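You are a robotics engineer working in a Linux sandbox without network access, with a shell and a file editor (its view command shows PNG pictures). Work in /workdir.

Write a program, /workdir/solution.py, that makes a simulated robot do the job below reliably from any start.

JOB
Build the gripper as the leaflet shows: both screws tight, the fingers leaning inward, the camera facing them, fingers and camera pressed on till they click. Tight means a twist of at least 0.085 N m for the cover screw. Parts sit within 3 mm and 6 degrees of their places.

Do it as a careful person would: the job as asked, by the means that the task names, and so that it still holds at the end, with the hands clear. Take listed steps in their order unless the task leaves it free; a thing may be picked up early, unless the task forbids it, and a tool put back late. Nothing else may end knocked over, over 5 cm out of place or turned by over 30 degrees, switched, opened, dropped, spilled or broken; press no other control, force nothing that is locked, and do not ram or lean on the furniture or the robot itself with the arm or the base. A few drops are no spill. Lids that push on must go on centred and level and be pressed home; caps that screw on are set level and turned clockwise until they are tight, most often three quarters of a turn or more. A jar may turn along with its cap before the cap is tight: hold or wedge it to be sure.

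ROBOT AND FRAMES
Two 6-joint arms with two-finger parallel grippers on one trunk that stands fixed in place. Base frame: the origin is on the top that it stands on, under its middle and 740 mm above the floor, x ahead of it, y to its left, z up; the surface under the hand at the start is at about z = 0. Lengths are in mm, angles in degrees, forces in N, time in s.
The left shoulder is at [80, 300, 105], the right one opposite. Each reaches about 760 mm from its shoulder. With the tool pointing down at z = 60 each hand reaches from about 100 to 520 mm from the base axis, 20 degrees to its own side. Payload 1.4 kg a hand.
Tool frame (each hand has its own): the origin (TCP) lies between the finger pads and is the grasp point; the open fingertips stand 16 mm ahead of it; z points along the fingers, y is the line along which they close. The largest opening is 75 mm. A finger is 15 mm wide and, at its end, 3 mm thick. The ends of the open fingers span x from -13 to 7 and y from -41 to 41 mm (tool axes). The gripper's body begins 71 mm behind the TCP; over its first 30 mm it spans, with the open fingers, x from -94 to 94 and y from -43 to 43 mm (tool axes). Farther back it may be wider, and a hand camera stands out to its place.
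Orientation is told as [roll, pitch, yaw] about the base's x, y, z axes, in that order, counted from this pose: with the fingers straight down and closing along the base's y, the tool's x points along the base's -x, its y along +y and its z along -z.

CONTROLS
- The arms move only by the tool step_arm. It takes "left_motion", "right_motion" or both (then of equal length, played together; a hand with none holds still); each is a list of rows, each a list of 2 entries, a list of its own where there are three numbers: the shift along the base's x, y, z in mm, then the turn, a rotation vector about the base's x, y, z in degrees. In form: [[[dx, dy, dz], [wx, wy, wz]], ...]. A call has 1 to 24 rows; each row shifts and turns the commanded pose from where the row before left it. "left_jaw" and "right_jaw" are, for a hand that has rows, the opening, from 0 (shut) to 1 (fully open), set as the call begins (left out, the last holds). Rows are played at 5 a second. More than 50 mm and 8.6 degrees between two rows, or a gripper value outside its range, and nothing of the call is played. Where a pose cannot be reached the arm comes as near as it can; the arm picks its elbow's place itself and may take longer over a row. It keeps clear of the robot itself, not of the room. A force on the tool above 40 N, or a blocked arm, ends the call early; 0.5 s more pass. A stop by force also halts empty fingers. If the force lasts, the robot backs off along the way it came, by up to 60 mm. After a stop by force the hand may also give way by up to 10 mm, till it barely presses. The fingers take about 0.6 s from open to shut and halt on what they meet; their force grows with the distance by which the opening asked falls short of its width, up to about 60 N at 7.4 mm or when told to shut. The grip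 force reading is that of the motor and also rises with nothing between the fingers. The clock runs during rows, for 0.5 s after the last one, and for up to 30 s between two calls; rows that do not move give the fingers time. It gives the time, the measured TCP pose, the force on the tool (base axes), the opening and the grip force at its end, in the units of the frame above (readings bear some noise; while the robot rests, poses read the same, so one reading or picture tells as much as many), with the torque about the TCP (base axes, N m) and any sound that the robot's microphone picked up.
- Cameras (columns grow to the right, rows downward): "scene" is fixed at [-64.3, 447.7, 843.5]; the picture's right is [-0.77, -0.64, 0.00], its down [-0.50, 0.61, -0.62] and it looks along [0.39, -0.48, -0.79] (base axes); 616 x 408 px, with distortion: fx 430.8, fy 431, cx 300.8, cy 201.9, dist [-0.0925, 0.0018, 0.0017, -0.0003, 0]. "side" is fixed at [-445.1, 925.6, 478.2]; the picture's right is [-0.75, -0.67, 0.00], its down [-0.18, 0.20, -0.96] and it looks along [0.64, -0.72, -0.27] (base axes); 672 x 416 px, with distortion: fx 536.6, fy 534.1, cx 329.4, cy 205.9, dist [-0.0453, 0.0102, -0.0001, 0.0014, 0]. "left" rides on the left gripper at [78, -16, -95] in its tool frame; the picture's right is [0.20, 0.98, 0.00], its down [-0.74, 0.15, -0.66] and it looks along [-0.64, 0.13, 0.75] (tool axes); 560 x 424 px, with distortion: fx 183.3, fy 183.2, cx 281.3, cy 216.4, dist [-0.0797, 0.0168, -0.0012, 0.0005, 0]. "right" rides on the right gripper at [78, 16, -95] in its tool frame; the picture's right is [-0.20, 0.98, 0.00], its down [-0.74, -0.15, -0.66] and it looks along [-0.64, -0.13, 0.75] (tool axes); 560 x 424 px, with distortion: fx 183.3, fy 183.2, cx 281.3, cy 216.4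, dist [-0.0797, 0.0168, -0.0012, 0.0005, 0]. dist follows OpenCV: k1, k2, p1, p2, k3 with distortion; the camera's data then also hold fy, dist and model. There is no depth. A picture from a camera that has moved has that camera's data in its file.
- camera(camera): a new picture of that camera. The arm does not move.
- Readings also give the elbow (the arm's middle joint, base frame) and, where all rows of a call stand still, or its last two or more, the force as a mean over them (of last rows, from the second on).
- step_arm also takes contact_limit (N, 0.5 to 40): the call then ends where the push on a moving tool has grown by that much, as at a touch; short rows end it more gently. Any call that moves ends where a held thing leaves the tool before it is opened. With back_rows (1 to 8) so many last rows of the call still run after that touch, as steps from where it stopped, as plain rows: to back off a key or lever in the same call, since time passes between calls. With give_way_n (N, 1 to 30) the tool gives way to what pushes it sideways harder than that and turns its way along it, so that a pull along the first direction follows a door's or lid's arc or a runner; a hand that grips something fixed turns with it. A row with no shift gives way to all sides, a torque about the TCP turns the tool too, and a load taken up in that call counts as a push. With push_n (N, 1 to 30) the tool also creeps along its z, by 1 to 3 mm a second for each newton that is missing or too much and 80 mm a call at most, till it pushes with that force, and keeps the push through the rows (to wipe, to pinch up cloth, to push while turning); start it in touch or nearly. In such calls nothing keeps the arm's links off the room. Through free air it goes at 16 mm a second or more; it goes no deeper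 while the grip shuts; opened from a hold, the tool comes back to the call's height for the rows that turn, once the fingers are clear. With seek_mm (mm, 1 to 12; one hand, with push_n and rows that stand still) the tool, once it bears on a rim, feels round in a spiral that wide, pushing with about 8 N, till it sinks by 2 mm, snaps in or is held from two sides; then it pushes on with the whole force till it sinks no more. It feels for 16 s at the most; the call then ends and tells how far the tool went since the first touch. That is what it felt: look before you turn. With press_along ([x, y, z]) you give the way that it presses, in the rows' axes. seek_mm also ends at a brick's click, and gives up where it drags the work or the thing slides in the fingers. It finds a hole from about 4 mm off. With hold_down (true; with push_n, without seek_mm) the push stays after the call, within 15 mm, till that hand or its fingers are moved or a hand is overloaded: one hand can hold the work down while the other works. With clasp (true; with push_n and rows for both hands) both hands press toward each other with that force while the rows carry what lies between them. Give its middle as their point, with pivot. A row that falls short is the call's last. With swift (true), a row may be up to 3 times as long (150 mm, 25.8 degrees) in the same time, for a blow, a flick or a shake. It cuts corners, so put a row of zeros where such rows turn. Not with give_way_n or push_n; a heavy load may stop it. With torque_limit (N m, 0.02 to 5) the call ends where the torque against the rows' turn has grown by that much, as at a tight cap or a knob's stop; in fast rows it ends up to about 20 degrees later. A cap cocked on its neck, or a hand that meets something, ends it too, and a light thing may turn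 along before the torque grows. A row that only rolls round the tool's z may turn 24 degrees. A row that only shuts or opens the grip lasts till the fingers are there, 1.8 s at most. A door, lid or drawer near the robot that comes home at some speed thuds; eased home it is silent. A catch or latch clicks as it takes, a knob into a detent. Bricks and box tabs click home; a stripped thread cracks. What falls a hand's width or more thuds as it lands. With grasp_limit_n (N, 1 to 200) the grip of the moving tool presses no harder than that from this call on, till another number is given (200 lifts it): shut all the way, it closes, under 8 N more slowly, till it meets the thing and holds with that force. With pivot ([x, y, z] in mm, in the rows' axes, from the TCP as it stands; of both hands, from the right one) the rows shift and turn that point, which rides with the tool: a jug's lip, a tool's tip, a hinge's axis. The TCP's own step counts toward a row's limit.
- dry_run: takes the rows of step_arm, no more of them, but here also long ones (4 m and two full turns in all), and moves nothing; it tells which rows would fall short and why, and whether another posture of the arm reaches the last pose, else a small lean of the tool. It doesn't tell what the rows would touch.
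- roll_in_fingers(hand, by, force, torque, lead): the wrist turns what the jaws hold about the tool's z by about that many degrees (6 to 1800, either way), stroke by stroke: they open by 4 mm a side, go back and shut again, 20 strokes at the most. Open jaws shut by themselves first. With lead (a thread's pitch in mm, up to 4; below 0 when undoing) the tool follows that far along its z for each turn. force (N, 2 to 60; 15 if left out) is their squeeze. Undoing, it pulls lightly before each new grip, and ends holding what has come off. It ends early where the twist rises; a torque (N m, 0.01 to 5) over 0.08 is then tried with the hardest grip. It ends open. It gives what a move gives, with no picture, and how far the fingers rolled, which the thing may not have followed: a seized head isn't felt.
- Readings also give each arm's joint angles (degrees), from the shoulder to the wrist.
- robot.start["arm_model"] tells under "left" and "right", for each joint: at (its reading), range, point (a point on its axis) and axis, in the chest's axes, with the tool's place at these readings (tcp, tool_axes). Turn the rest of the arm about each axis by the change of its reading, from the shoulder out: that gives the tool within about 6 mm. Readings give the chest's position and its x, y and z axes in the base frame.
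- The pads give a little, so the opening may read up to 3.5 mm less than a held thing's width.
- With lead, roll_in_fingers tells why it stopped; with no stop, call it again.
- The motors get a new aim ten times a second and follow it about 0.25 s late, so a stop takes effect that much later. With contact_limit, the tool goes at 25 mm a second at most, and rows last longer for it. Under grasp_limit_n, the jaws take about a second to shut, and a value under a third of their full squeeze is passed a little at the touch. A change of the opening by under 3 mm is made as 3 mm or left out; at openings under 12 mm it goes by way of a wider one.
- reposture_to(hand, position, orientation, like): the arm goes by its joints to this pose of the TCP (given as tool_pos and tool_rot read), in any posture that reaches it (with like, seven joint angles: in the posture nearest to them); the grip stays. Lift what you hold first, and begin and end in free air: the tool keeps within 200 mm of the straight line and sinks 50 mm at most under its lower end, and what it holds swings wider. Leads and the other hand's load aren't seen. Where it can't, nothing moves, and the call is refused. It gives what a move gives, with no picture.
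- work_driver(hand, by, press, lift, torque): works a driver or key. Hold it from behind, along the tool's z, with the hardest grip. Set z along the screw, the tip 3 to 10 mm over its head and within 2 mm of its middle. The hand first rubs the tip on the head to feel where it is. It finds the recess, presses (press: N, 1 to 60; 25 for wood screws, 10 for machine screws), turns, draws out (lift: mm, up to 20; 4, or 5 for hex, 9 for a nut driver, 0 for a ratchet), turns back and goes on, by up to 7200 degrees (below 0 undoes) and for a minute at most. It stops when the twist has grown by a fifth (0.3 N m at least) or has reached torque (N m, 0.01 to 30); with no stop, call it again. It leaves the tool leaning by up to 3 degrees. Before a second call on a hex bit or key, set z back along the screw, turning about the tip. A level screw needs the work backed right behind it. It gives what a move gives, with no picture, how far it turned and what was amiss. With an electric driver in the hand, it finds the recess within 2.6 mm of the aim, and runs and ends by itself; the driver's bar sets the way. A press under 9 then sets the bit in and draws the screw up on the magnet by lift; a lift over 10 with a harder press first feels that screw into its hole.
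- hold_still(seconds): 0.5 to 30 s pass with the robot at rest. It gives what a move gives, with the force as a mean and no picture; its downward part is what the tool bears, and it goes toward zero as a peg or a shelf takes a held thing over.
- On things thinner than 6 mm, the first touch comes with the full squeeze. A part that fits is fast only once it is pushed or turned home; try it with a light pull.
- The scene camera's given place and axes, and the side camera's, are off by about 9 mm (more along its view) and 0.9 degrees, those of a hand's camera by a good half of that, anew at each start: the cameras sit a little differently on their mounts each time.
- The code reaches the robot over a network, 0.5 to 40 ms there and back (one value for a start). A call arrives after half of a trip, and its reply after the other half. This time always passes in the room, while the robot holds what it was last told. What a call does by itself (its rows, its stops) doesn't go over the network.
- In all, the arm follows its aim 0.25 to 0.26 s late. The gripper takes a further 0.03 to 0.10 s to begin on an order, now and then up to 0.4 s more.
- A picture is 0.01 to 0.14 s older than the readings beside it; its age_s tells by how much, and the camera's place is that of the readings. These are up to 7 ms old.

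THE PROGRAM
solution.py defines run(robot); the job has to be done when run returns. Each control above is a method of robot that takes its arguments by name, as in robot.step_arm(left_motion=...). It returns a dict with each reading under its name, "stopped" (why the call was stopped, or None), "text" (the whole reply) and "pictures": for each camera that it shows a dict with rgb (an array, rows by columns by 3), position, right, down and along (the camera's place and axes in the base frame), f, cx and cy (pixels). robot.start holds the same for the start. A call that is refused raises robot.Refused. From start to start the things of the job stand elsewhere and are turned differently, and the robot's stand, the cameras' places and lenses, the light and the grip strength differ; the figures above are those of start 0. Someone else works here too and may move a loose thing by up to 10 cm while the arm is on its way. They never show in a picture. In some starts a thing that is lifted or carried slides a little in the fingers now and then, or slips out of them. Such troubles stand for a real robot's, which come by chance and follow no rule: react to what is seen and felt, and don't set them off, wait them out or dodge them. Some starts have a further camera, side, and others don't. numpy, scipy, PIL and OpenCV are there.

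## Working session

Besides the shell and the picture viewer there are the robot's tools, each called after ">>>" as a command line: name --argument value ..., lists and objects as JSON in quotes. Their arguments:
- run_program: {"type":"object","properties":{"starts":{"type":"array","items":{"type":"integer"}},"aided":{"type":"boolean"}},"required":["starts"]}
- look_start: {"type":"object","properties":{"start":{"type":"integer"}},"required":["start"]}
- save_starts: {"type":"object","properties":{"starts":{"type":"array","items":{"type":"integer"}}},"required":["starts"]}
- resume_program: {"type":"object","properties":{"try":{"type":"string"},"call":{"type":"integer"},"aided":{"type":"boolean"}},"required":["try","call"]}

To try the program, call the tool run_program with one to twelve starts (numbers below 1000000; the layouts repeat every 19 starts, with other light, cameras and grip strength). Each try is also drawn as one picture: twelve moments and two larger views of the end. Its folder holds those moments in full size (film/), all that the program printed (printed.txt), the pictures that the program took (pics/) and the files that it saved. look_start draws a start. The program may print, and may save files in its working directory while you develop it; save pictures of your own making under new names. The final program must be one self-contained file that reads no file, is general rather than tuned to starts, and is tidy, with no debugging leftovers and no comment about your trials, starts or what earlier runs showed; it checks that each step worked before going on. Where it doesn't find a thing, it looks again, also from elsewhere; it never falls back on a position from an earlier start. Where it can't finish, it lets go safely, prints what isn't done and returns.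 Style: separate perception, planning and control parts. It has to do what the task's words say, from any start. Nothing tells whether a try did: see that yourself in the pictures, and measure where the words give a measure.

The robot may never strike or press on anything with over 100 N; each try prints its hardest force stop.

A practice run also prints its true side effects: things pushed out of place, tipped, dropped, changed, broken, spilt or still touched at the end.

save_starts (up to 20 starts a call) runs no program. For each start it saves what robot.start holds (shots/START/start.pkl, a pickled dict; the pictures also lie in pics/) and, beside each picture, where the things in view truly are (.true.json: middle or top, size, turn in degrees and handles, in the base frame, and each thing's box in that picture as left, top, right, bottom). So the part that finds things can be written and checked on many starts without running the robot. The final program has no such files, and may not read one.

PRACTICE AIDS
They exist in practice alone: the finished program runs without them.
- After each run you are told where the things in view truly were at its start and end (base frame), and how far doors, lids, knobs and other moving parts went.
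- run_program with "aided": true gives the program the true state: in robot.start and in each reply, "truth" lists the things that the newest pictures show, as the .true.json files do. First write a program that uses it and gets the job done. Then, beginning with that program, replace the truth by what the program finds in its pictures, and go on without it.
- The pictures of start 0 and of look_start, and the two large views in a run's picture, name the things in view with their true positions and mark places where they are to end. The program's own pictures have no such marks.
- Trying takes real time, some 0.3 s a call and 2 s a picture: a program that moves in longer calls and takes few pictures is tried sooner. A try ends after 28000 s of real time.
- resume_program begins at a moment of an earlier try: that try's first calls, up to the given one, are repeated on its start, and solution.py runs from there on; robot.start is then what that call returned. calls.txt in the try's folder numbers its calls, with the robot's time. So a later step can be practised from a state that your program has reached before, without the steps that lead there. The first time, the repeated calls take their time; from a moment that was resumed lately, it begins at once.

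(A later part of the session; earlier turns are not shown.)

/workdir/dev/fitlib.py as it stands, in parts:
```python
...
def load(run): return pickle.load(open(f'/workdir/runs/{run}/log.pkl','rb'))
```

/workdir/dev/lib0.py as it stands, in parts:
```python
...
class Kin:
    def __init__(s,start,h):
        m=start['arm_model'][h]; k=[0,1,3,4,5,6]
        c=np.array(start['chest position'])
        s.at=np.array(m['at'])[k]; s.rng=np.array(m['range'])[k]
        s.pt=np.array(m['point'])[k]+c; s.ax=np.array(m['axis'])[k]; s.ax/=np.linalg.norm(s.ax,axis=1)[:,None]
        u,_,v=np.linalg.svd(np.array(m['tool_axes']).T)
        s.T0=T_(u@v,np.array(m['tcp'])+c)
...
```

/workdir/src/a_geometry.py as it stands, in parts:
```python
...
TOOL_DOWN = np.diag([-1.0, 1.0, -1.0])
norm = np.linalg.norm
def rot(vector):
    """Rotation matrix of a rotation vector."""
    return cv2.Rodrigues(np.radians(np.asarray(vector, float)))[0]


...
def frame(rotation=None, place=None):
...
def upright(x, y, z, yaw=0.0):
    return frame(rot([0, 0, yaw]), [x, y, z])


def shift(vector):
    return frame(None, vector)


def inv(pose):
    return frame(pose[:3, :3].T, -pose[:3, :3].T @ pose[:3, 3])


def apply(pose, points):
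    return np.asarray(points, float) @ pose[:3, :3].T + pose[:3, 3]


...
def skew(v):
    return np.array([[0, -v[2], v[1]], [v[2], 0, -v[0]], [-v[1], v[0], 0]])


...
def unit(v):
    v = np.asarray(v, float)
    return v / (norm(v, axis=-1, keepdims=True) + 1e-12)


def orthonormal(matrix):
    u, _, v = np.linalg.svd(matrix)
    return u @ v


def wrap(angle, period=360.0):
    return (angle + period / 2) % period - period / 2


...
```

View /tmp/a.png

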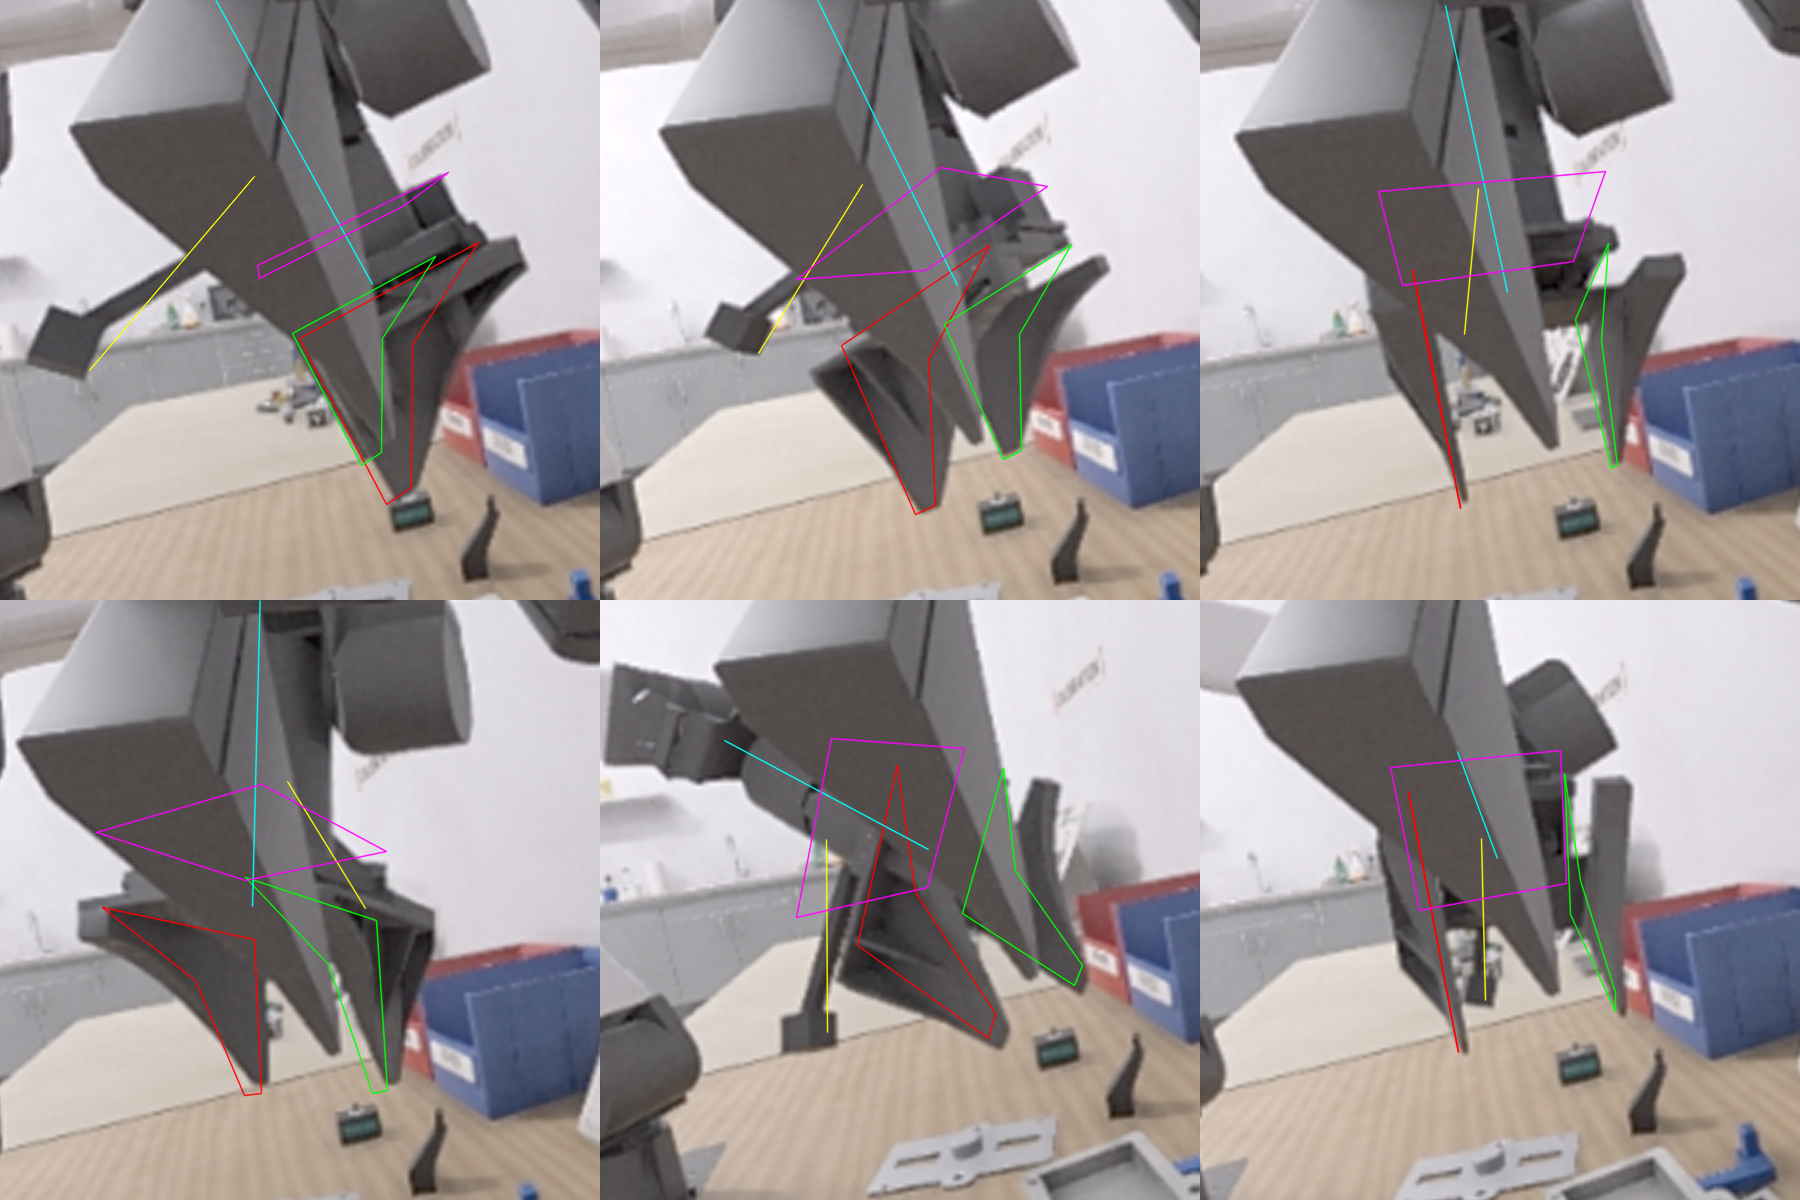

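```bash
cd /workdir
cat > src/e_kinematics.py <<'E'


# ----------------------------------------------------------------------------
# Planning: the arms, what they may touch, and their paths
# ----------------------------------------------------------------------------

JOINTS = [0, 1, 3, 4, 5, 6]


def tool_axes(yaw, pitch=0.0, roll=0.0):
    """The tool's axes when it heads along yaw, its fingers swung forward by pitch."""
    return rot([0, 0, yaw]) @ rot([0, -pitch, 0]) @ rot([roll, 0, 0]) @ TOOL_DOWN


class Chain:
    """Forward and inverse kinematics of one arm, for many postures at once."""

    def __init__(self, model, chest):
        self.at = np.array(model["at"])[JOINTS]
        self.low, self.high = np.array(model["range"])[JOINTS].T
        self.low[2] = max(self.low[2], 20.0)
        self.point = apply(chest, np.array(model["point"])[JOINTS])
        self.axis = unit(np.array(model["axis"])[JOINTS]) @ chest[:3, :3].T
        self.tool = chest @ frame(orthonormal(np.array(model["tool_axes"]).T), model["tcp"])
        self.cross = np.array([skew(a) for a in self.axis])
        self.foot = self.point[0] * [1, 1, 0]

    def links(self, q):
        """Tool poses, and the points and axes of the joints."""
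        turn = np.radians(np.atleast_2d(q) - self.at)[..., None, None]
        moves = np.zeros(turn.shape[:2] + (4, 4))
        moves[..., :3, :3] = np.eye(3) + np.sin(turn) * self.cross + (1 - np.cos(turn)) * (self.cross @ self.cross)
        moves[..., :3, 3] = self.point - (moves[..., :3, :3] @ self.point[..., None])[..., 0]
        moves[..., 3, 3] = 1
        for k in range(1, 6):
            moves[:, k] = moves[:, k - 1] @ moves[:, k]
        points = (moves[..., :3, :3] @ self.point[..., None])[..., 0] + moves[..., :3, 3]
        return moves[:, 5] @ self.tool, points, (moves[..., :3, :3] @ self.axis[..., None])[..., 0]

    def pose(self, q):
        return self.links(q)[0][0]

    def guess(self, poses):
        reach = poses[:, :3, 3] - 130 * poses[:, :3, 2] - 44 * poses[:, :3, 0] - self.foot
        bearing = np.degrees(np.arctan2(reach[:, 1], reach[:, 0]))
        heading = np.degrees(np.arctan2(-poses[:, 0, 1], poses[:, 1, 1]))
        q = np.tile([0.0, 15, 90, 55, 90, 0], (len(poses), 1))
        q[:, 0] = bearing * self.axis[0, 2]
        q[:, 5] = wrap(heading - bearing) * self.axis[5, 2]
        return q

    def solve(self, poses, start=None):
        """Joint angles for the poses, and by how many degrees they keep off their limits."""
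        poses = np.asarray(poses).reshape(-1, 4, 4)
        q = self.guess(poses) if start is None else np.array(np.broadcast_to(start, (len(poses), 6)))
        todo = np.arange(len(poses))
        for _ in range(25):
            tool, points, axes = self.links(q[todo])
            turn = np.cross(tool[:, :3, :3], poses[todo, :3, :3], axis=1).sum(2) / 2
            error = np.c_[poses[todo, :3, 3] - tool[:, :3, 3], 200 * turn]
            far = np.abs(error).max(1) > 0.01
            todo = todo[far]
            if not len(todo):
                break
            rows = np.concatenate([np.cross(axes, tool[:, None, :3, 3] - points), 200 * axes], 2)[far]
            step = np.linalg.solve(rows @ rows.transpose(0, 2, 1) + 20 * np.eye(6), rows @ error[far, :, None])
            step = np.degrees(step[..., 0])
            q[todo] += step * np.minimum(1, 25 / np.abs(step).max(1, keepdims=True))
            q[todo] = np.clip(q[todo], self.low - 8, self.high + 8)
        room = np.minimum(q - self.low, self.high - q).min(1)
        room[todo] = -99
        return q, room


def line_of_balls(a, b, radius, gap):
    count = int(norm(np.subtract(b, a)) / gap) + 2
    return np.c_[np.linspace(a, b, count), np.full(count, radius)]


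FINGER_PROFILE = np.array([[15, 4.5, -6, 0, 2.4], [-12, 5.5, -24, 0.8, 5.7], [-35, 5, -46, 2.5, 15],
                           [-54, 4, -74, 3.3, 23], [-63, 4, -95, 3.5, 23.5], [-71, 4, -95, 3.5, 23.5]])


def finger_balls():
    """Balls that fill the finger on the tool's +y side when the jaws are shut."""
    balls = []
    for z in (14, 10, 6, 1, -5, -12, -20, -30, -42, -58):
        front, rear, inner, outer = (np.interp(-z, -FINGER_PROFILE[:, 0], c) for c in FINGER_PROFILE.T[1:])
        r, y = (outer - inner) / 2 + 0.3, (outer + inner) / 2
        balls.append(line_of_balls([front - 0.7 * r, y, z], [rear + 0.7 * r, y, z], r, max(5, 1.7 * r)))
    return np.vstack(balls + [[[-88, 13, -66, 13], [-3, 13, -64, 12]]])


def hand_balls(camera_side):
    lens = np.array([86, 17.5 * camera_side, -104])
    return np.vstack([line_of_balls([x, -36, -85], [x, 36, -85], 17, 30) for x in (-12, -45, -78)]
                     + [line_of_balls([-44, 0, -115], [-44, 0, -175], 31, 35), [[-78, 0, -115, 24], [*lens, 20]],
                        line_of_balls(lens, [-15, 0, -122], 8, 16)])


class Boxes:
    """Obstacles as boxes, each given by a pose and two opposite corners."""

    def __init__(self, boxes):
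        self.into = np.array([inv(pose @ shift(np.add(low, high) / 2)) for pose, low, high in boxes], np.float32)
        self.half = np.array([np.subtract(high, low) / 2 for _, low, high in boxes], np.float32)

    def gap(self, balls):
        """Distance of each ball from the nearest box."""
        centres = balls[..., :3].reshape(-1, 3).astype(np.float32)
        local = (centres @ self.into[:, :3, :3].reshape(-1, 3).T).reshape(len(centres), -1, 3) + self.into[:, :3, 3]
        beyond = np.abs(local) - self.half
        outside = np.maximum(beyond, 0)
        distance = np.sqrt(np.einsum("nbk,nbk->nb", outside, outside)) + np.minimum(beyond.max(2), 0)
        return distance.min(1).reshape(balls.shape[:-1]) - balls[..., 3]


def gap_to_segment(balls, a, b):
    """Distance of balls (postures by balls) from one segment for each posture."""
    span, offset = (b - a)[:, None], balls[..., :3] - a[:, None]
    t = np.clip((offset * span).sum(2) / (span * span).sum(2), 0, 1)
    return norm(offset - t[..., None] * span, axis=2) - balls[..., 3]
E
cat > dev/exp.py <<'E'
"experiment helpers on top of the src modules"
exec(open('/workdir/src/a_geometry.py').read()); exec(open('/workdir/src/e_kinematics.py').read())
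from lib0 import Bot,campose,project,pose as toolpose
import pickle
FB=finger_balls()
class Bot2(Bot):
    def __init__(s,robot,boxes):
        super().__init__(robot); st=robot.start
        s.ch={h:Chain(st['arm_model'][h],shift(st['chest position'])) for h in('left','right')}
        s.boxes=Boxes(boxes+[(np.eye(4),[-900,-900,-50],[900,900,0]),(np.eye(4),[-60,-55,0],[70,55,600]),(np.eye(4),[-900,-900,0],[900,-560,900])])
    def balls(s,h,q,op=75):
        T,P,A=s.ch[h].links(q); f=FB+[0,op/2,0,0]
        B=np.vstack([f,f*[1,-1,1,1],hand_balls(-1 if h=='left' else 1)])
        W=np.concatenate([B[:,:3]@T[:,:3,:3].transpose(0,2,1)+T[:,None,:3,3],np.broadcast_to(B[:,3:],(len(T),len(B),1))],2)
        arm=np.stack([P[:,2]+(P[:,3]-P[:,2])*t for t in(0,.2,.4,.6,.8,1)]+[P[:,4]],1)
        return W,np.concatenate([arm,np.full(arm.shape[:2]+(1,),42.)],2),P
    def clear(s,h,q):
        W,arm,P=s.balls(h,q); g=s.boxes.gap(np.concatenate([W,arm],1)).min(1)
        foot=np.broadcast_to(s.ch[h].foot,P[:,1].shape)
        g=np.minimum(g,gap_to_segment(W,foot,P[:,1]).min(1)-50); g=np.minimum(g,gap_to_segment(W,P[:,1],P[:,2]).min(1)-42)
        return g
    def free(s,h,a,b,m):
        n=int(np.abs(a-b).max()/2)+2; g=s.clear(h,np.linspace(a,b,n)); return g.min()>min(m,g[0]-.5)
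    def travel(s,h,q1,m=20,rest=2):
        K=s.ch[h]; q0=K.solve(s.cmd[h],s.q(h))[0][0]
        def up(q,k): return np.clip(q-[0,k,k*.5,0,0,0],K.low+3,K.high-3)
        for k in (0,8,16,25,35,50):
            W=[q0,q1] if k==0 else [q0,up(q0,k),up(q1,k),q1]
            if all(s.free(h,a,c,m) for a,c in zip(W,W[1:])): break
        else: print('no path'); return False
        Ts=[s.cmd[h]]
        for a,c in zip(W,W[1:]): Ts+=list(K.links(np.linspace(a,c,int(np.abs(c-a).max()/5)+2)[1:])[0])
        rows=[x for a,c in zip(Ts,Ts[1:]) for x in s.rows(a,c,45,8.5)]+[[[0,0,0],[0,0,0]]]*rest
        while rows:
            s.r=s.robot.step_arm(**{h+'_motion':rows[:24]}); rows=rows[24:]
            if s.r['stopped'] or any('reach' in k for k in s.r): print('STOP',s.r['stopped'],[v for k,v in s.r.items() if 'reach' in k]); s.cmd[h]=s.pose(h); return False
        s.cmd[h]=Ts[-1]; return True
    def views(s,h,P,n,dist=(90,170),N=1500,seed=0,m=25,pitch=(-10,50),roll=25,dirs=((-.8,.8),(-.75,-.2))):
        rng=np.random.default_rng(seed); K=s.ch[h]; P=np.array(P,float); az=np.degrees(np.arctan2(*(P-K.foot)[1::-1])); Ts=[];DD=[]
        for i in range(N):
            R=tool_axes(az+rng.uniform(-115,115),rng.uniform(*pitch),rng.uniform(-roll,roll)); d=unit([rng.uniform(*dirs[0]),rng.uniform(*dirs[1]),1]); D=rng.uniform(*dist)
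            Ts.append(frame(R,P-R@apply(s.X[h],d*D))); DD.append(D)
        Ts=np.array(Ts); q,room=K.solve(Ts); ok=np.nonzero(room>4)[0]; ok=ok[s.clear(h,q[ok])>m]
        v=unit((Ts@s.X[h])[ok,:3,3]-P); sel=[]
        for i in range(min(n,len(ok))):
            sc=(np.min([norm(v-v[j],axis=1) for j in sel],0) if sel else 0)-np.array(DD)[ok]/400; sc[sel]=-9; sel.append(int(np.argmax(sc)))
        return sorted(q[ok[sel]],key=lambda a:a[5])
def truth_boxes(truth):
    return [(upright(*t['centre'],t['yaw']),-np.array(t['size'])/2,np.array(t['size'])/2) for t in truth if t['name']!='leaflet']
E
python3 - <<'E'
import sys; sys.path.insert(0,'/workdir/dev')
from exp import *
import time
st=pickle.load(open('/workdir/shots/0/start.pkl','rb')); K=Chain(st['arm_model']['left'],shift(st['chest position']))
print(len(FB),len(hand_balls(1)))
for pitch in (0,10,20,30,40):
  for yaw in (0,45,90,110):
    out=[]
    for r in (150,200,250,300,350,400,450,500,550):
        zs=np.arange(0,330,5.); q,room=K.solve([frame(tool_axes(yaw,pitch),[60+r,300,z]) for z in zs]); ok=zs[room>3]
        out.append(f'{ok.max():4.0f}' if len(ok) else '   -')
    print(pitch,yaw,*out)
E
```

```text
53 25
0 0  155  165  165  155  135  100   40    -    -
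0 45  150  160  165  155  140  110   55    -    -
0 90  140  155  165  160  150  130   90   25    -
0 110  130  150  165  165  155  135  105   50    -
10 0  180  195  205  200  185  160  120   40    -
10 45  170  185  190  190  175  150  110   40    -
10 90  135  155  160  160  150  125   90   25    -
10 110  120  135  145  145  135  115   75   15    -
20 0  210  235  245  245  240  220  185  130   20
20 45  185  205  220  220  210  195  160  105    -
20 90  125  145  155  155  140  120   85   20    -
20 110    -    -  125  120  110   85   40    -    -
30 0  250  275  290  295  290  275  245  200  125
30 45  190  225  245  250  245  235  205  160   70
30 90  105  125  140  140  130  110   75   10    -
30 110    -    -    -    -    -    -    -    -    -
40 0  290  320  325  325  325  325  300  260  200
40 45  185  240  270  280  285  275  250  210  135
40 90    -    -  120  120  115   95   60    -    -
40 110    -    -    -    -    -    -    -    -    -
```

```bash
cd /workdir; ls -la . src dev runs
```

```text
.:
total 44
drwxr-xr-x  8 agent agent 4096 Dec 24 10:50 .
drwxr-xr-x 22 root  root  4096 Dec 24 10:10 ..
drwxr-xr-x  3 agent agent 4096 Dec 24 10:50 dev
drwxr-xr-x  2 agent agent 4096 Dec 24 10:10 pics
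drwxr-xr-x  7 agent agent 4096 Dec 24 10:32 runs
drwxr-xr-x 21 agent agent 4096 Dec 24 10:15 shots
-rw-r--r--  1 agent agent  567 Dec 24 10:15 show_true.py
-rw-r--r--  1 agent agent 1655 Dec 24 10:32 solution.py
drwxr-xr-x  2 agent agent 4096 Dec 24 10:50 src
drwxr-xr-x  3 agent agent 4096 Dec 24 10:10 start0

dev:
total 76
drwxr-xr-x 3 agent agent  4096 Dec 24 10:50 .
drwxr-xr-x 8 agent agent  4096 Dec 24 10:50 ..
drwxr-xr-x 2 agent agent  4096 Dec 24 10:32 __pycache__
-rw-r--r-- 1 agent agent  3366 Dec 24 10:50 exp.py
-rw-r--r-- 1 agent agent  6686 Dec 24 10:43 fitlib.py
-rw-r--r-- 1 agent agent  2021 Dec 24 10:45 h.pkl
-rw-r--r-- 1 agent agent 11615 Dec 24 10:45 h2.pkl
-rw-r--r-- 1 agent agent  7245 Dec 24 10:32 lib0.py
-rw-r--r-- 1 agent agent  1306 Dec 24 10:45 models.py
-rw-r--r-- 1 agent agent  1618 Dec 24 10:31 mont.py
-rw-r--r-- 1 agent agent   668 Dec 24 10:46 t1.py
-rw-r--r-- 1 agent agent  3074 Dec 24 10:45 t2.py
-rw-r--r-- 1 agent agent  1287 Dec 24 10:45 t3.py
-rw-r--r-- 1 agent agent  1701 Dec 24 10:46 t4.py
-rw-r--r-- 1 agent agent  2032 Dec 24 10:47 t5.py

runs:
total 28
drwxr-xr-x 7 agent agent 4096 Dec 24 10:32 .
drwxr-xr-x 8 agent agent 4096 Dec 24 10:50 ..
drwxr-xr-x 4 agent agent 4096 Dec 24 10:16 002_start0
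drwxr-xr-x 3 agent agent 4096 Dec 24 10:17 003_start5
drwxr-xr-x 4 agent agent 4096 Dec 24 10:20 004_start0
drwxr-xr-x 4 agent agent 4096 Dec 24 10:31 005_start5
drwxr-xr-x 4 agent agent 4096 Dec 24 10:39 006_start0

src:
total 28
drwxr-xr-x 2 agent agent 4096 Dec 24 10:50 .
drwxr-xr-x 8 agent agent 4096 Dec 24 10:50 ..
-rw-r--r-- 1 agent agent 2452 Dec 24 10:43 a_geometry.py
-rw-r--r-- 1 agent agent 5429 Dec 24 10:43 b_shape.py
-rw-r--r-- 1 agent agent 5980 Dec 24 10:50 e_kinematics.py
```

```bash
cd /workdir; cat src/a_geometry.py src/b_shape.py src/e_kinematics.py
```

```text
"""Builds the gripper of the leaflet with two soft arms and their hand cameras.

Parts of the program: geometry, shapes, perception, planning, control, the job.
Lengths are in mm and angles in degrees unless a name says otherwise.
"""
import itertools
from dataclasses import dataclass, field

import cv2
import numpy as np
from scipy.spatial.transform import Rotation

# ----------------------------------------------------------------------------
# Geometry
# ----------------------------------------------------------------------------

EX, EY, EZ = np.eye(3)
TOOL_DOWN = np.diag([-1.0, 1.0, -1.0])
norm = np.linalg.norm


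def rot(vector):
    """Rotation matrix of a rotation vector."""
    return cv2.Rodrigues(np.radians(np.asarray(vector, float)))[0]


def rotvec(matrix):
    return Rotation.from_matrix(matrix).as_rotvec(degrees=True)


def frame(rotation=None, place=None):
    pose = np.eye(4)
    if rotation is not None:
        pose[:3, :3] = rotation
    if place is not None:
        pose[:3, 3] = place
    return pose


def upright(x, y, z, yaw=0.0):
    return frame(rot([0, 0, yaw]), [x, y, z])


def shift(vector):
    return frame(None, vector)


def inv(pose):
    return frame(pose[:3, :3].T, -pose[:3, :3].T @ pose[:3, 3])


def apply(pose, points):
    return np.asarray(points, float) @ pose[:3, :3].T + pose[:3, 3]


def nudge(step):
    """The small motion given by a shift and a rotation vector."""
    return frame(rot(step[3:]), step[:3])


def as_step(pose):
    return np.r_[pose[:3, 3], rotvec(pose[:3, :3])]


def turned_about(point, vector):
    matrix = rot(vector)
    return frame(matrix, point - matrix @ point)


def skew(v):
    return np.array([[0, -v[2], v[1]], [v[2], 0, -v[0]], [-v[1], v[0], 0]])


def adjoint(pose):
    """Carries a small motion from the axes of pose into those of its parent."""
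    matrix = np.zeros((6, 6))
    matrix[:3, :3] = matrix[3:, 3:] = pose[:3, :3]
    matrix[:3, 3:] = np.radians(skew(pose[:3, 3]) @ pose[:3, :3])
    return matrix


def unit(v):
    v = np.asarray(v, float)
    return v / (norm(v, axis=-1, keepdims=True) + 1e-12)


def orthonormal(matrix):
    u, _, v = np.linalg.svd(matrix)
    return u @ v


def wrap(angle, period=360.0):
    return (angle + period / 2) % period - period / 2


def yaw_of(pose):
    return np.degrees(np.arctan2(pose[1, 0], pose[0, 0]))


def angle_between(a, b):
    return np.degrees(np.arccos(np.clip(unit(a) @ unit(b), -1, 1)))


# ----------------------------------------------------------------------------
# Shapes
# ----------------------------------------------------------------------------

def ring(outline, z):
    outline = np.asarray(outline, float)
    return np.c_[outline, np.full(len(outline), z)]


def oblong(length, width, radius=0.0, at=(0, 0)):
    """Anticlockwise outline of a rectangle with round corners."""
    points = []
    for k, (sx, sy) in enumerate([(1, 1), (-1, 1), (-1, -1), (1, -1)]):
        for a in np.radians(90 * k + (np.linspace(0, 90, 4) if radius else np.zeros(1))):
            points.append([sx * (length / 2 - radius) + radius * np.cos(a),
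                           sy * (width / 2 - radius) + radius * np.sin(a)])
    return np.array(points) + at


def disc(diameter, at=(0, 0), sides=16):
    a = np.arange(sides) * 2 * np.pi / sides
    return diameter / 2 / np.cos(np.pi / sides) ** 0.5 * np.c_[np.cos(a), np.sin(a)] + at


class Shape:
    """A solid made of lofts and holes, kept as signed triangles and as edges."""

    def __init__(self):
        self._triangles, self._edges = [], []

    def prism(self, outline, bottom, top, **options):
        return self.loft([ring(outline, bottom), ring(outline, top)], **options)

    def loft(self, rings, kind="solid", paint=0, soft=(), mute=(), pose=None):
        """Adds a body through the rings, from the lowest up.

        kind is solid, boss (stands on another body), pocket, bore, or cover (only hides).
        The creases of the soft rings are blunt; mute rings give no edges at all.
        """
        rings = np.array(rings, float)
        up = EZ
        if pose is not None:
            rings, up = apply(pose, rings), pose[:3, 2]
        ahead = np.roll(rings, -1, axis=1)
        sides = unit(np.cross(ahead[1:] - rings[:-1], rings[1:] - ahead[:-1]))
        hollow = kind in ("pocket", "bore")
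        if hollow:
            sides = -sides
        under = up if kind in ("boss", "pocket") else -up
        count = rings.shape[1]
        for k, i in itertools.product(range(len(rings) - 1), range(count)):
            self._triangles.append((rings[k, i], ahead[k, i], ahead[k + 1, i], sides[k, i], 1))
            self._triangles.append((rings[k, i], ahead[k + 1, i], rings[k + 1, i], sides[k, i], 1))
        caps = [(rings[-1], up, -1 if hollow else 1)]
        if kind != "boss":
            caps.append((rings[0], under, -1 if kind == "bore" else 1))
        for points, normal, sign in caps:
            for b, c in zip(points[1:-1], points[2:]):
                winding = np.sign(np.cross(b - points[0], c - points[0]) @ up)
                self._triangles.append((points[0], b, c, normal, sign * winding))
        if kind == "cover":
            return self
        faces = [np.tile(under, (count, 1)), *sides, np.tile(up, (count, 1))]
        for k, i in itertools.product(range(len(rings)), range(count)):
            if k not in mute:
                self._edges.append((rings[k, i], ahead[k, i], faces[k][i], faces[k + 1][i], k in soft, paint))
            if k + 1 < len(rings):
                self._edges.append((rings[k, i], rings[k + 1, i], sides[k, i - 1], sides[k, i], False, paint))
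        return self

    def finish(self, spacing=1.5):
        a, b, c, self.normal, self.sign = map(np.array, zip(*self._triangles))
        self.corners = np.stack([a, b, c], 1)
        self.low, self.high = self.corners.min((0, 1)), self.corners.max((0, 1))
        self.middle = (self.low + self.high) / 2
        self.radius = norm(self.high - self.low) / 2
        self.start, self.end, first, second, soft, paint = map(np.array, zip(*self._edges))
        length = norm(self.end - self.start, axis=1)
        counts = np.maximum(1, np.round(length / spacing)).astype(int)
        self.edge = np.repeat(np.arange(len(counts)), counts)
        self.along = np.concatenate([(np.arange(n) + 0.5) / n for n in counts])
        k = self.edge
        self.point = self.start[k] + (self.end - self.start)[k] * self.along[:, None]
        self.tangent = unit(self.end - self.start)[k]
        self.length = (length / counts)[k]
        self.first, self.second, self.soft, self.paint = first[k], second[k], soft[k], paint[k]
        self.crease = (self.first * self.second).sum(1) < np.cos(np.radians(35))
        return self

    def hides(self, eye, points, margin=0.4):
        """Which of the points lie behind this body as seen from eye, all in its own axes."""
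        rays = points - eye
        distance = norm(rays, axis=1)
        offset = self.middle - eye
        near = norm(np.cross(rays, offset), axis=1) < self.radius * distance
        hidden = np.zeros(len(points), bool)
        corners = self.corners - eye
        height = (corners[:, 0] * self.normal).sum(1)
        front = height < -1e-6
        if not near.any() or not front.any():
            return hidden
        corners = corners[front]
        walls = np.cross(corners, np.roll(corners, -1, axis=1))
        walls *= np.sign((walls[:, 0] * corners[:, 2]).sum(1))[:, None, None]
        rays = (rays * (1 - margin / distance)[:, None])[near].astype(np.float32)
        inside = rays @ (self.normal[front] / height[front, None]).T.astype(np.float32) > 1
        for k in range(3):
            inside &= rays @ walls[:, k].T.astype(np.float32) > 0
        hidden[near] = inside.astype(np.float32) @ self.sign[front].astype(np.float32) > 0.5
        return hidden


# ----------------------------------------------------------------------------
# Planning: the arms, what they may touch, and their paths
# ----------------------------------------------------------------------------

JOINTS = [0, 1, 3, 4, 5, 6]


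def tool_axes(yaw, pitch=0.0, roll=0.0):
    """The tool's axes when it heads along yaw, its fingers swung forward by pitch."""
    return rot([0, 0, yaw]) @ rot([0, -pitch, 0]) @ rot([roll, 0, 0]) @ TOOL_DOWN


class Chain:
    """Forward and inverse kinematics of one arm, for many postures at once."""

    def __init__(self, model, chest):
        self.at = np.array(model["at"])[JOINTS]
        self.low, self.high = np.array(model["range"])[JOINTS].T
        self.low[2] = max(self.low[2], 20.0)
        self.point = apply(chest, np.array(model["point"])[JOINTS])
        self.axis = unit(np.array(model["axis"])[JOINTS]) @ chest[:3, :3].T
        self.tool = chest @ frame(orthonormal(np.array(model["tool_axes"]).T), model["tcp"])
        self.cross = np.array([skew(a) for a in self.axis])
        self.foot = self.point[0] * [1, 1, 0]

    def links(self, q):
        """Tool poses, and the points and axes of the joints."""
        turn = np.radians(np.atleast_2d(q) - self.at)[..., None, None]
        moves = np.zeros(turn.shape[:2] + (4, 4))
        moves[..., :3, :3] = np.eye(3) + np.sin(turn) * self.cross + (1 - np.cos(turn)) * (self.cross @ self.cross)
        moves[..., :3, 3] = self.point - (moves[..., :3, :3] @ self.point[..., None])[..., 0]
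        moves[..., 3, 3] = 1
        for k in range(1, 6):
            moves[:, k] = moves[:, k - 1] @ moves[:, k]
        points = (moves[..., :3, :3] @ self.point[..., None])[..., 0] + moves[..., :3, 3]
        return moves[:, 5] @ self.tool, points, (moves[..., :3, :3] @ self.axis[..., None])[..., 0]

    def pose(self, q):
        return self.links(q)[0][0]

    def guess(self, poses):
        reach = poses[:, :3, 3] - 130 * poses[:, :3, 2] - 44 * poses[:, :3, 0] - self.foot
        bearing = np.degrees(np.arctan2(reach[:, 1], reach[:, 0]))
        heading = np.degrees(np.arctan2(-poses[:, 0, 1], poses[:, 1, 1]))
        q = np.tile([0.0, 15, 90, 55, 90, 0], (len(poses), 1))
        q[:, 0] = bearing * self.axis[0, 2]
        q[:, 5] = wrap(heading - bearing) * self.axis[5, 2]
        return q

    def solve(self, poses, start=None):
        """Joint angles for the poses, and by how many degrees they keep off their limits."""
        poses = np.asarray(poses).reshape(-1, 4, 4)
        q = self.guess(poses) if start is None else np.array(np.broadcast_to(start, (len(poses), 6)))
        todo = np.arange(len(poses))
        for _ in range(25):
            tool, points, axes = self.links(q[todo])
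            turn = np.cross(tool[:, :3, :3], poses[todo, :3, :3], axis=1).sum(2) / 2
            error = np.c_[poses[todo, :3, 3] - tool[:, :3, 3], 200 * turn]
            far = np.abs(error).max(1) > 0.01
            todo = todo[far]
            if not len(todo):
                break
            rows = np.concatenate([np.cross(axes, tool[:, None, :3, 3] - points), 200 * axes], 2)[far]
            step = np.linalg.solve(rows @ rows.transpose(0, 2, 1) + 20 * np.eye(6), rows @ error[far, :, None])
            step = np.degrees(step[..., 0])
            q[todo] += step * np.minimum(1, 25 / np.abs(step).max(1, keepdims=True))
            q[todo] = np.clip(q[todo], self.low - 8, self.high + 8)
        room = np.minimum(q - self.low, self.high - q).min(1)
        room[todo] = -99
        return q, room


def line_of_balls(a, b, radius, gap):
    count = int(norm(np.subtract(b, a)) / gap) + 2
    return np.c_[np.linspace(a, b, count), np.full(count, radius)]


FINGER_PROFILE = np.array([[15, 4.5, -6, 0, 2.4], [-12, 5.5, -24, 0.8, 5.7], [-35, 5, -46, 2.5, 15],
                           [-54, 4, -74, 3.3, 23], [-63, 4, -95, 3.5, 23.5], [-71, 4, -95, 3.5, 23.5]])


def finger_balls():
    """Balls that fill the finger on the tool's +y side when the jaws are shut."""
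    balls = []
    for z in (14, 10, 6, 1, -5, -12, -20, -30, -42, -58):
        front, rear, inner, outer = (np.interp(-z, -FINGER_PROFILE[:, 0], c) for c in FINGER_PROFILE.T[1:])
        r, y = (outer - inner) / 2 + 0.3, (outer + inner) / 2
        balls.append(line_of_balls([front - 0.7 * r, y, z], [rear + 0.7 * r, y, z], r, max(5, 1.7 * r)))
    return np.vstack(balls + [[[-88, 13, -66, 13], [-3, 13, -64, 12]]])


def hand_balls(camera_side):
    lens = np.array([86, 17.5 * camera_side, -104])
    return np.vstack([line_of_balls([x, -36, -85], [x, 36, -85], 17, 30) for x in (-12, -45, -78)]
                     + [line_of_balls([-44, 0, -115], [-44, 0, -175], 31, 35), [[-78, 0, -115, 24], [*lens, 20]],
                        line_of_balls(lens, [-15, 0, -122], 8, 16)])


class Boxes:
    """Obstacles as boxes, each given by a pose and two opposite corners."""

    def __init__(self, boxes):
        self.into = np.array([inv(pose @ shift(np.add(low, high) / 2)) for pose, low, high in boxes], np.float32)
        self.half = np.array([np.subtract(high, low) / 2 for _, low, high in boxes], np.float32)

    def gap(self, balls):
        """Distance of each ball from the nearest box."""
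        centres = balls[..., :3].reshape(-1, 3).astype(np.float32)
        local = (centres @ self.into[:, :3, :3].reshape(-1, 3).T).reshape(len(centres), -1, 3) + self.into[:, :3, 3]
        beyond = np.abs(local) - self.half
        outside = np.maximum(beyond, 0)
        distance = np.sqrt(np.einsum("nbk,nbk->nb", outside, outside)) + np.minimum(beyond.max(2), 0)
        return distance.min(1).reshape(balls.shape[:-1]) - balls[..., 3]


def gap_to_segment(balls, a, b):
    """Distance of balls (postures by balls) from one segment for each posture."""
    span, offset = (b - a)[:, None], balls[..., :3] - a[:, None]
    t = np.clip((offset * span).sum(2) / (span * span).sum(2), 0, 1)
    return norm(offset - t[..., None] * span, axis=2) - balls[..., 3]
```

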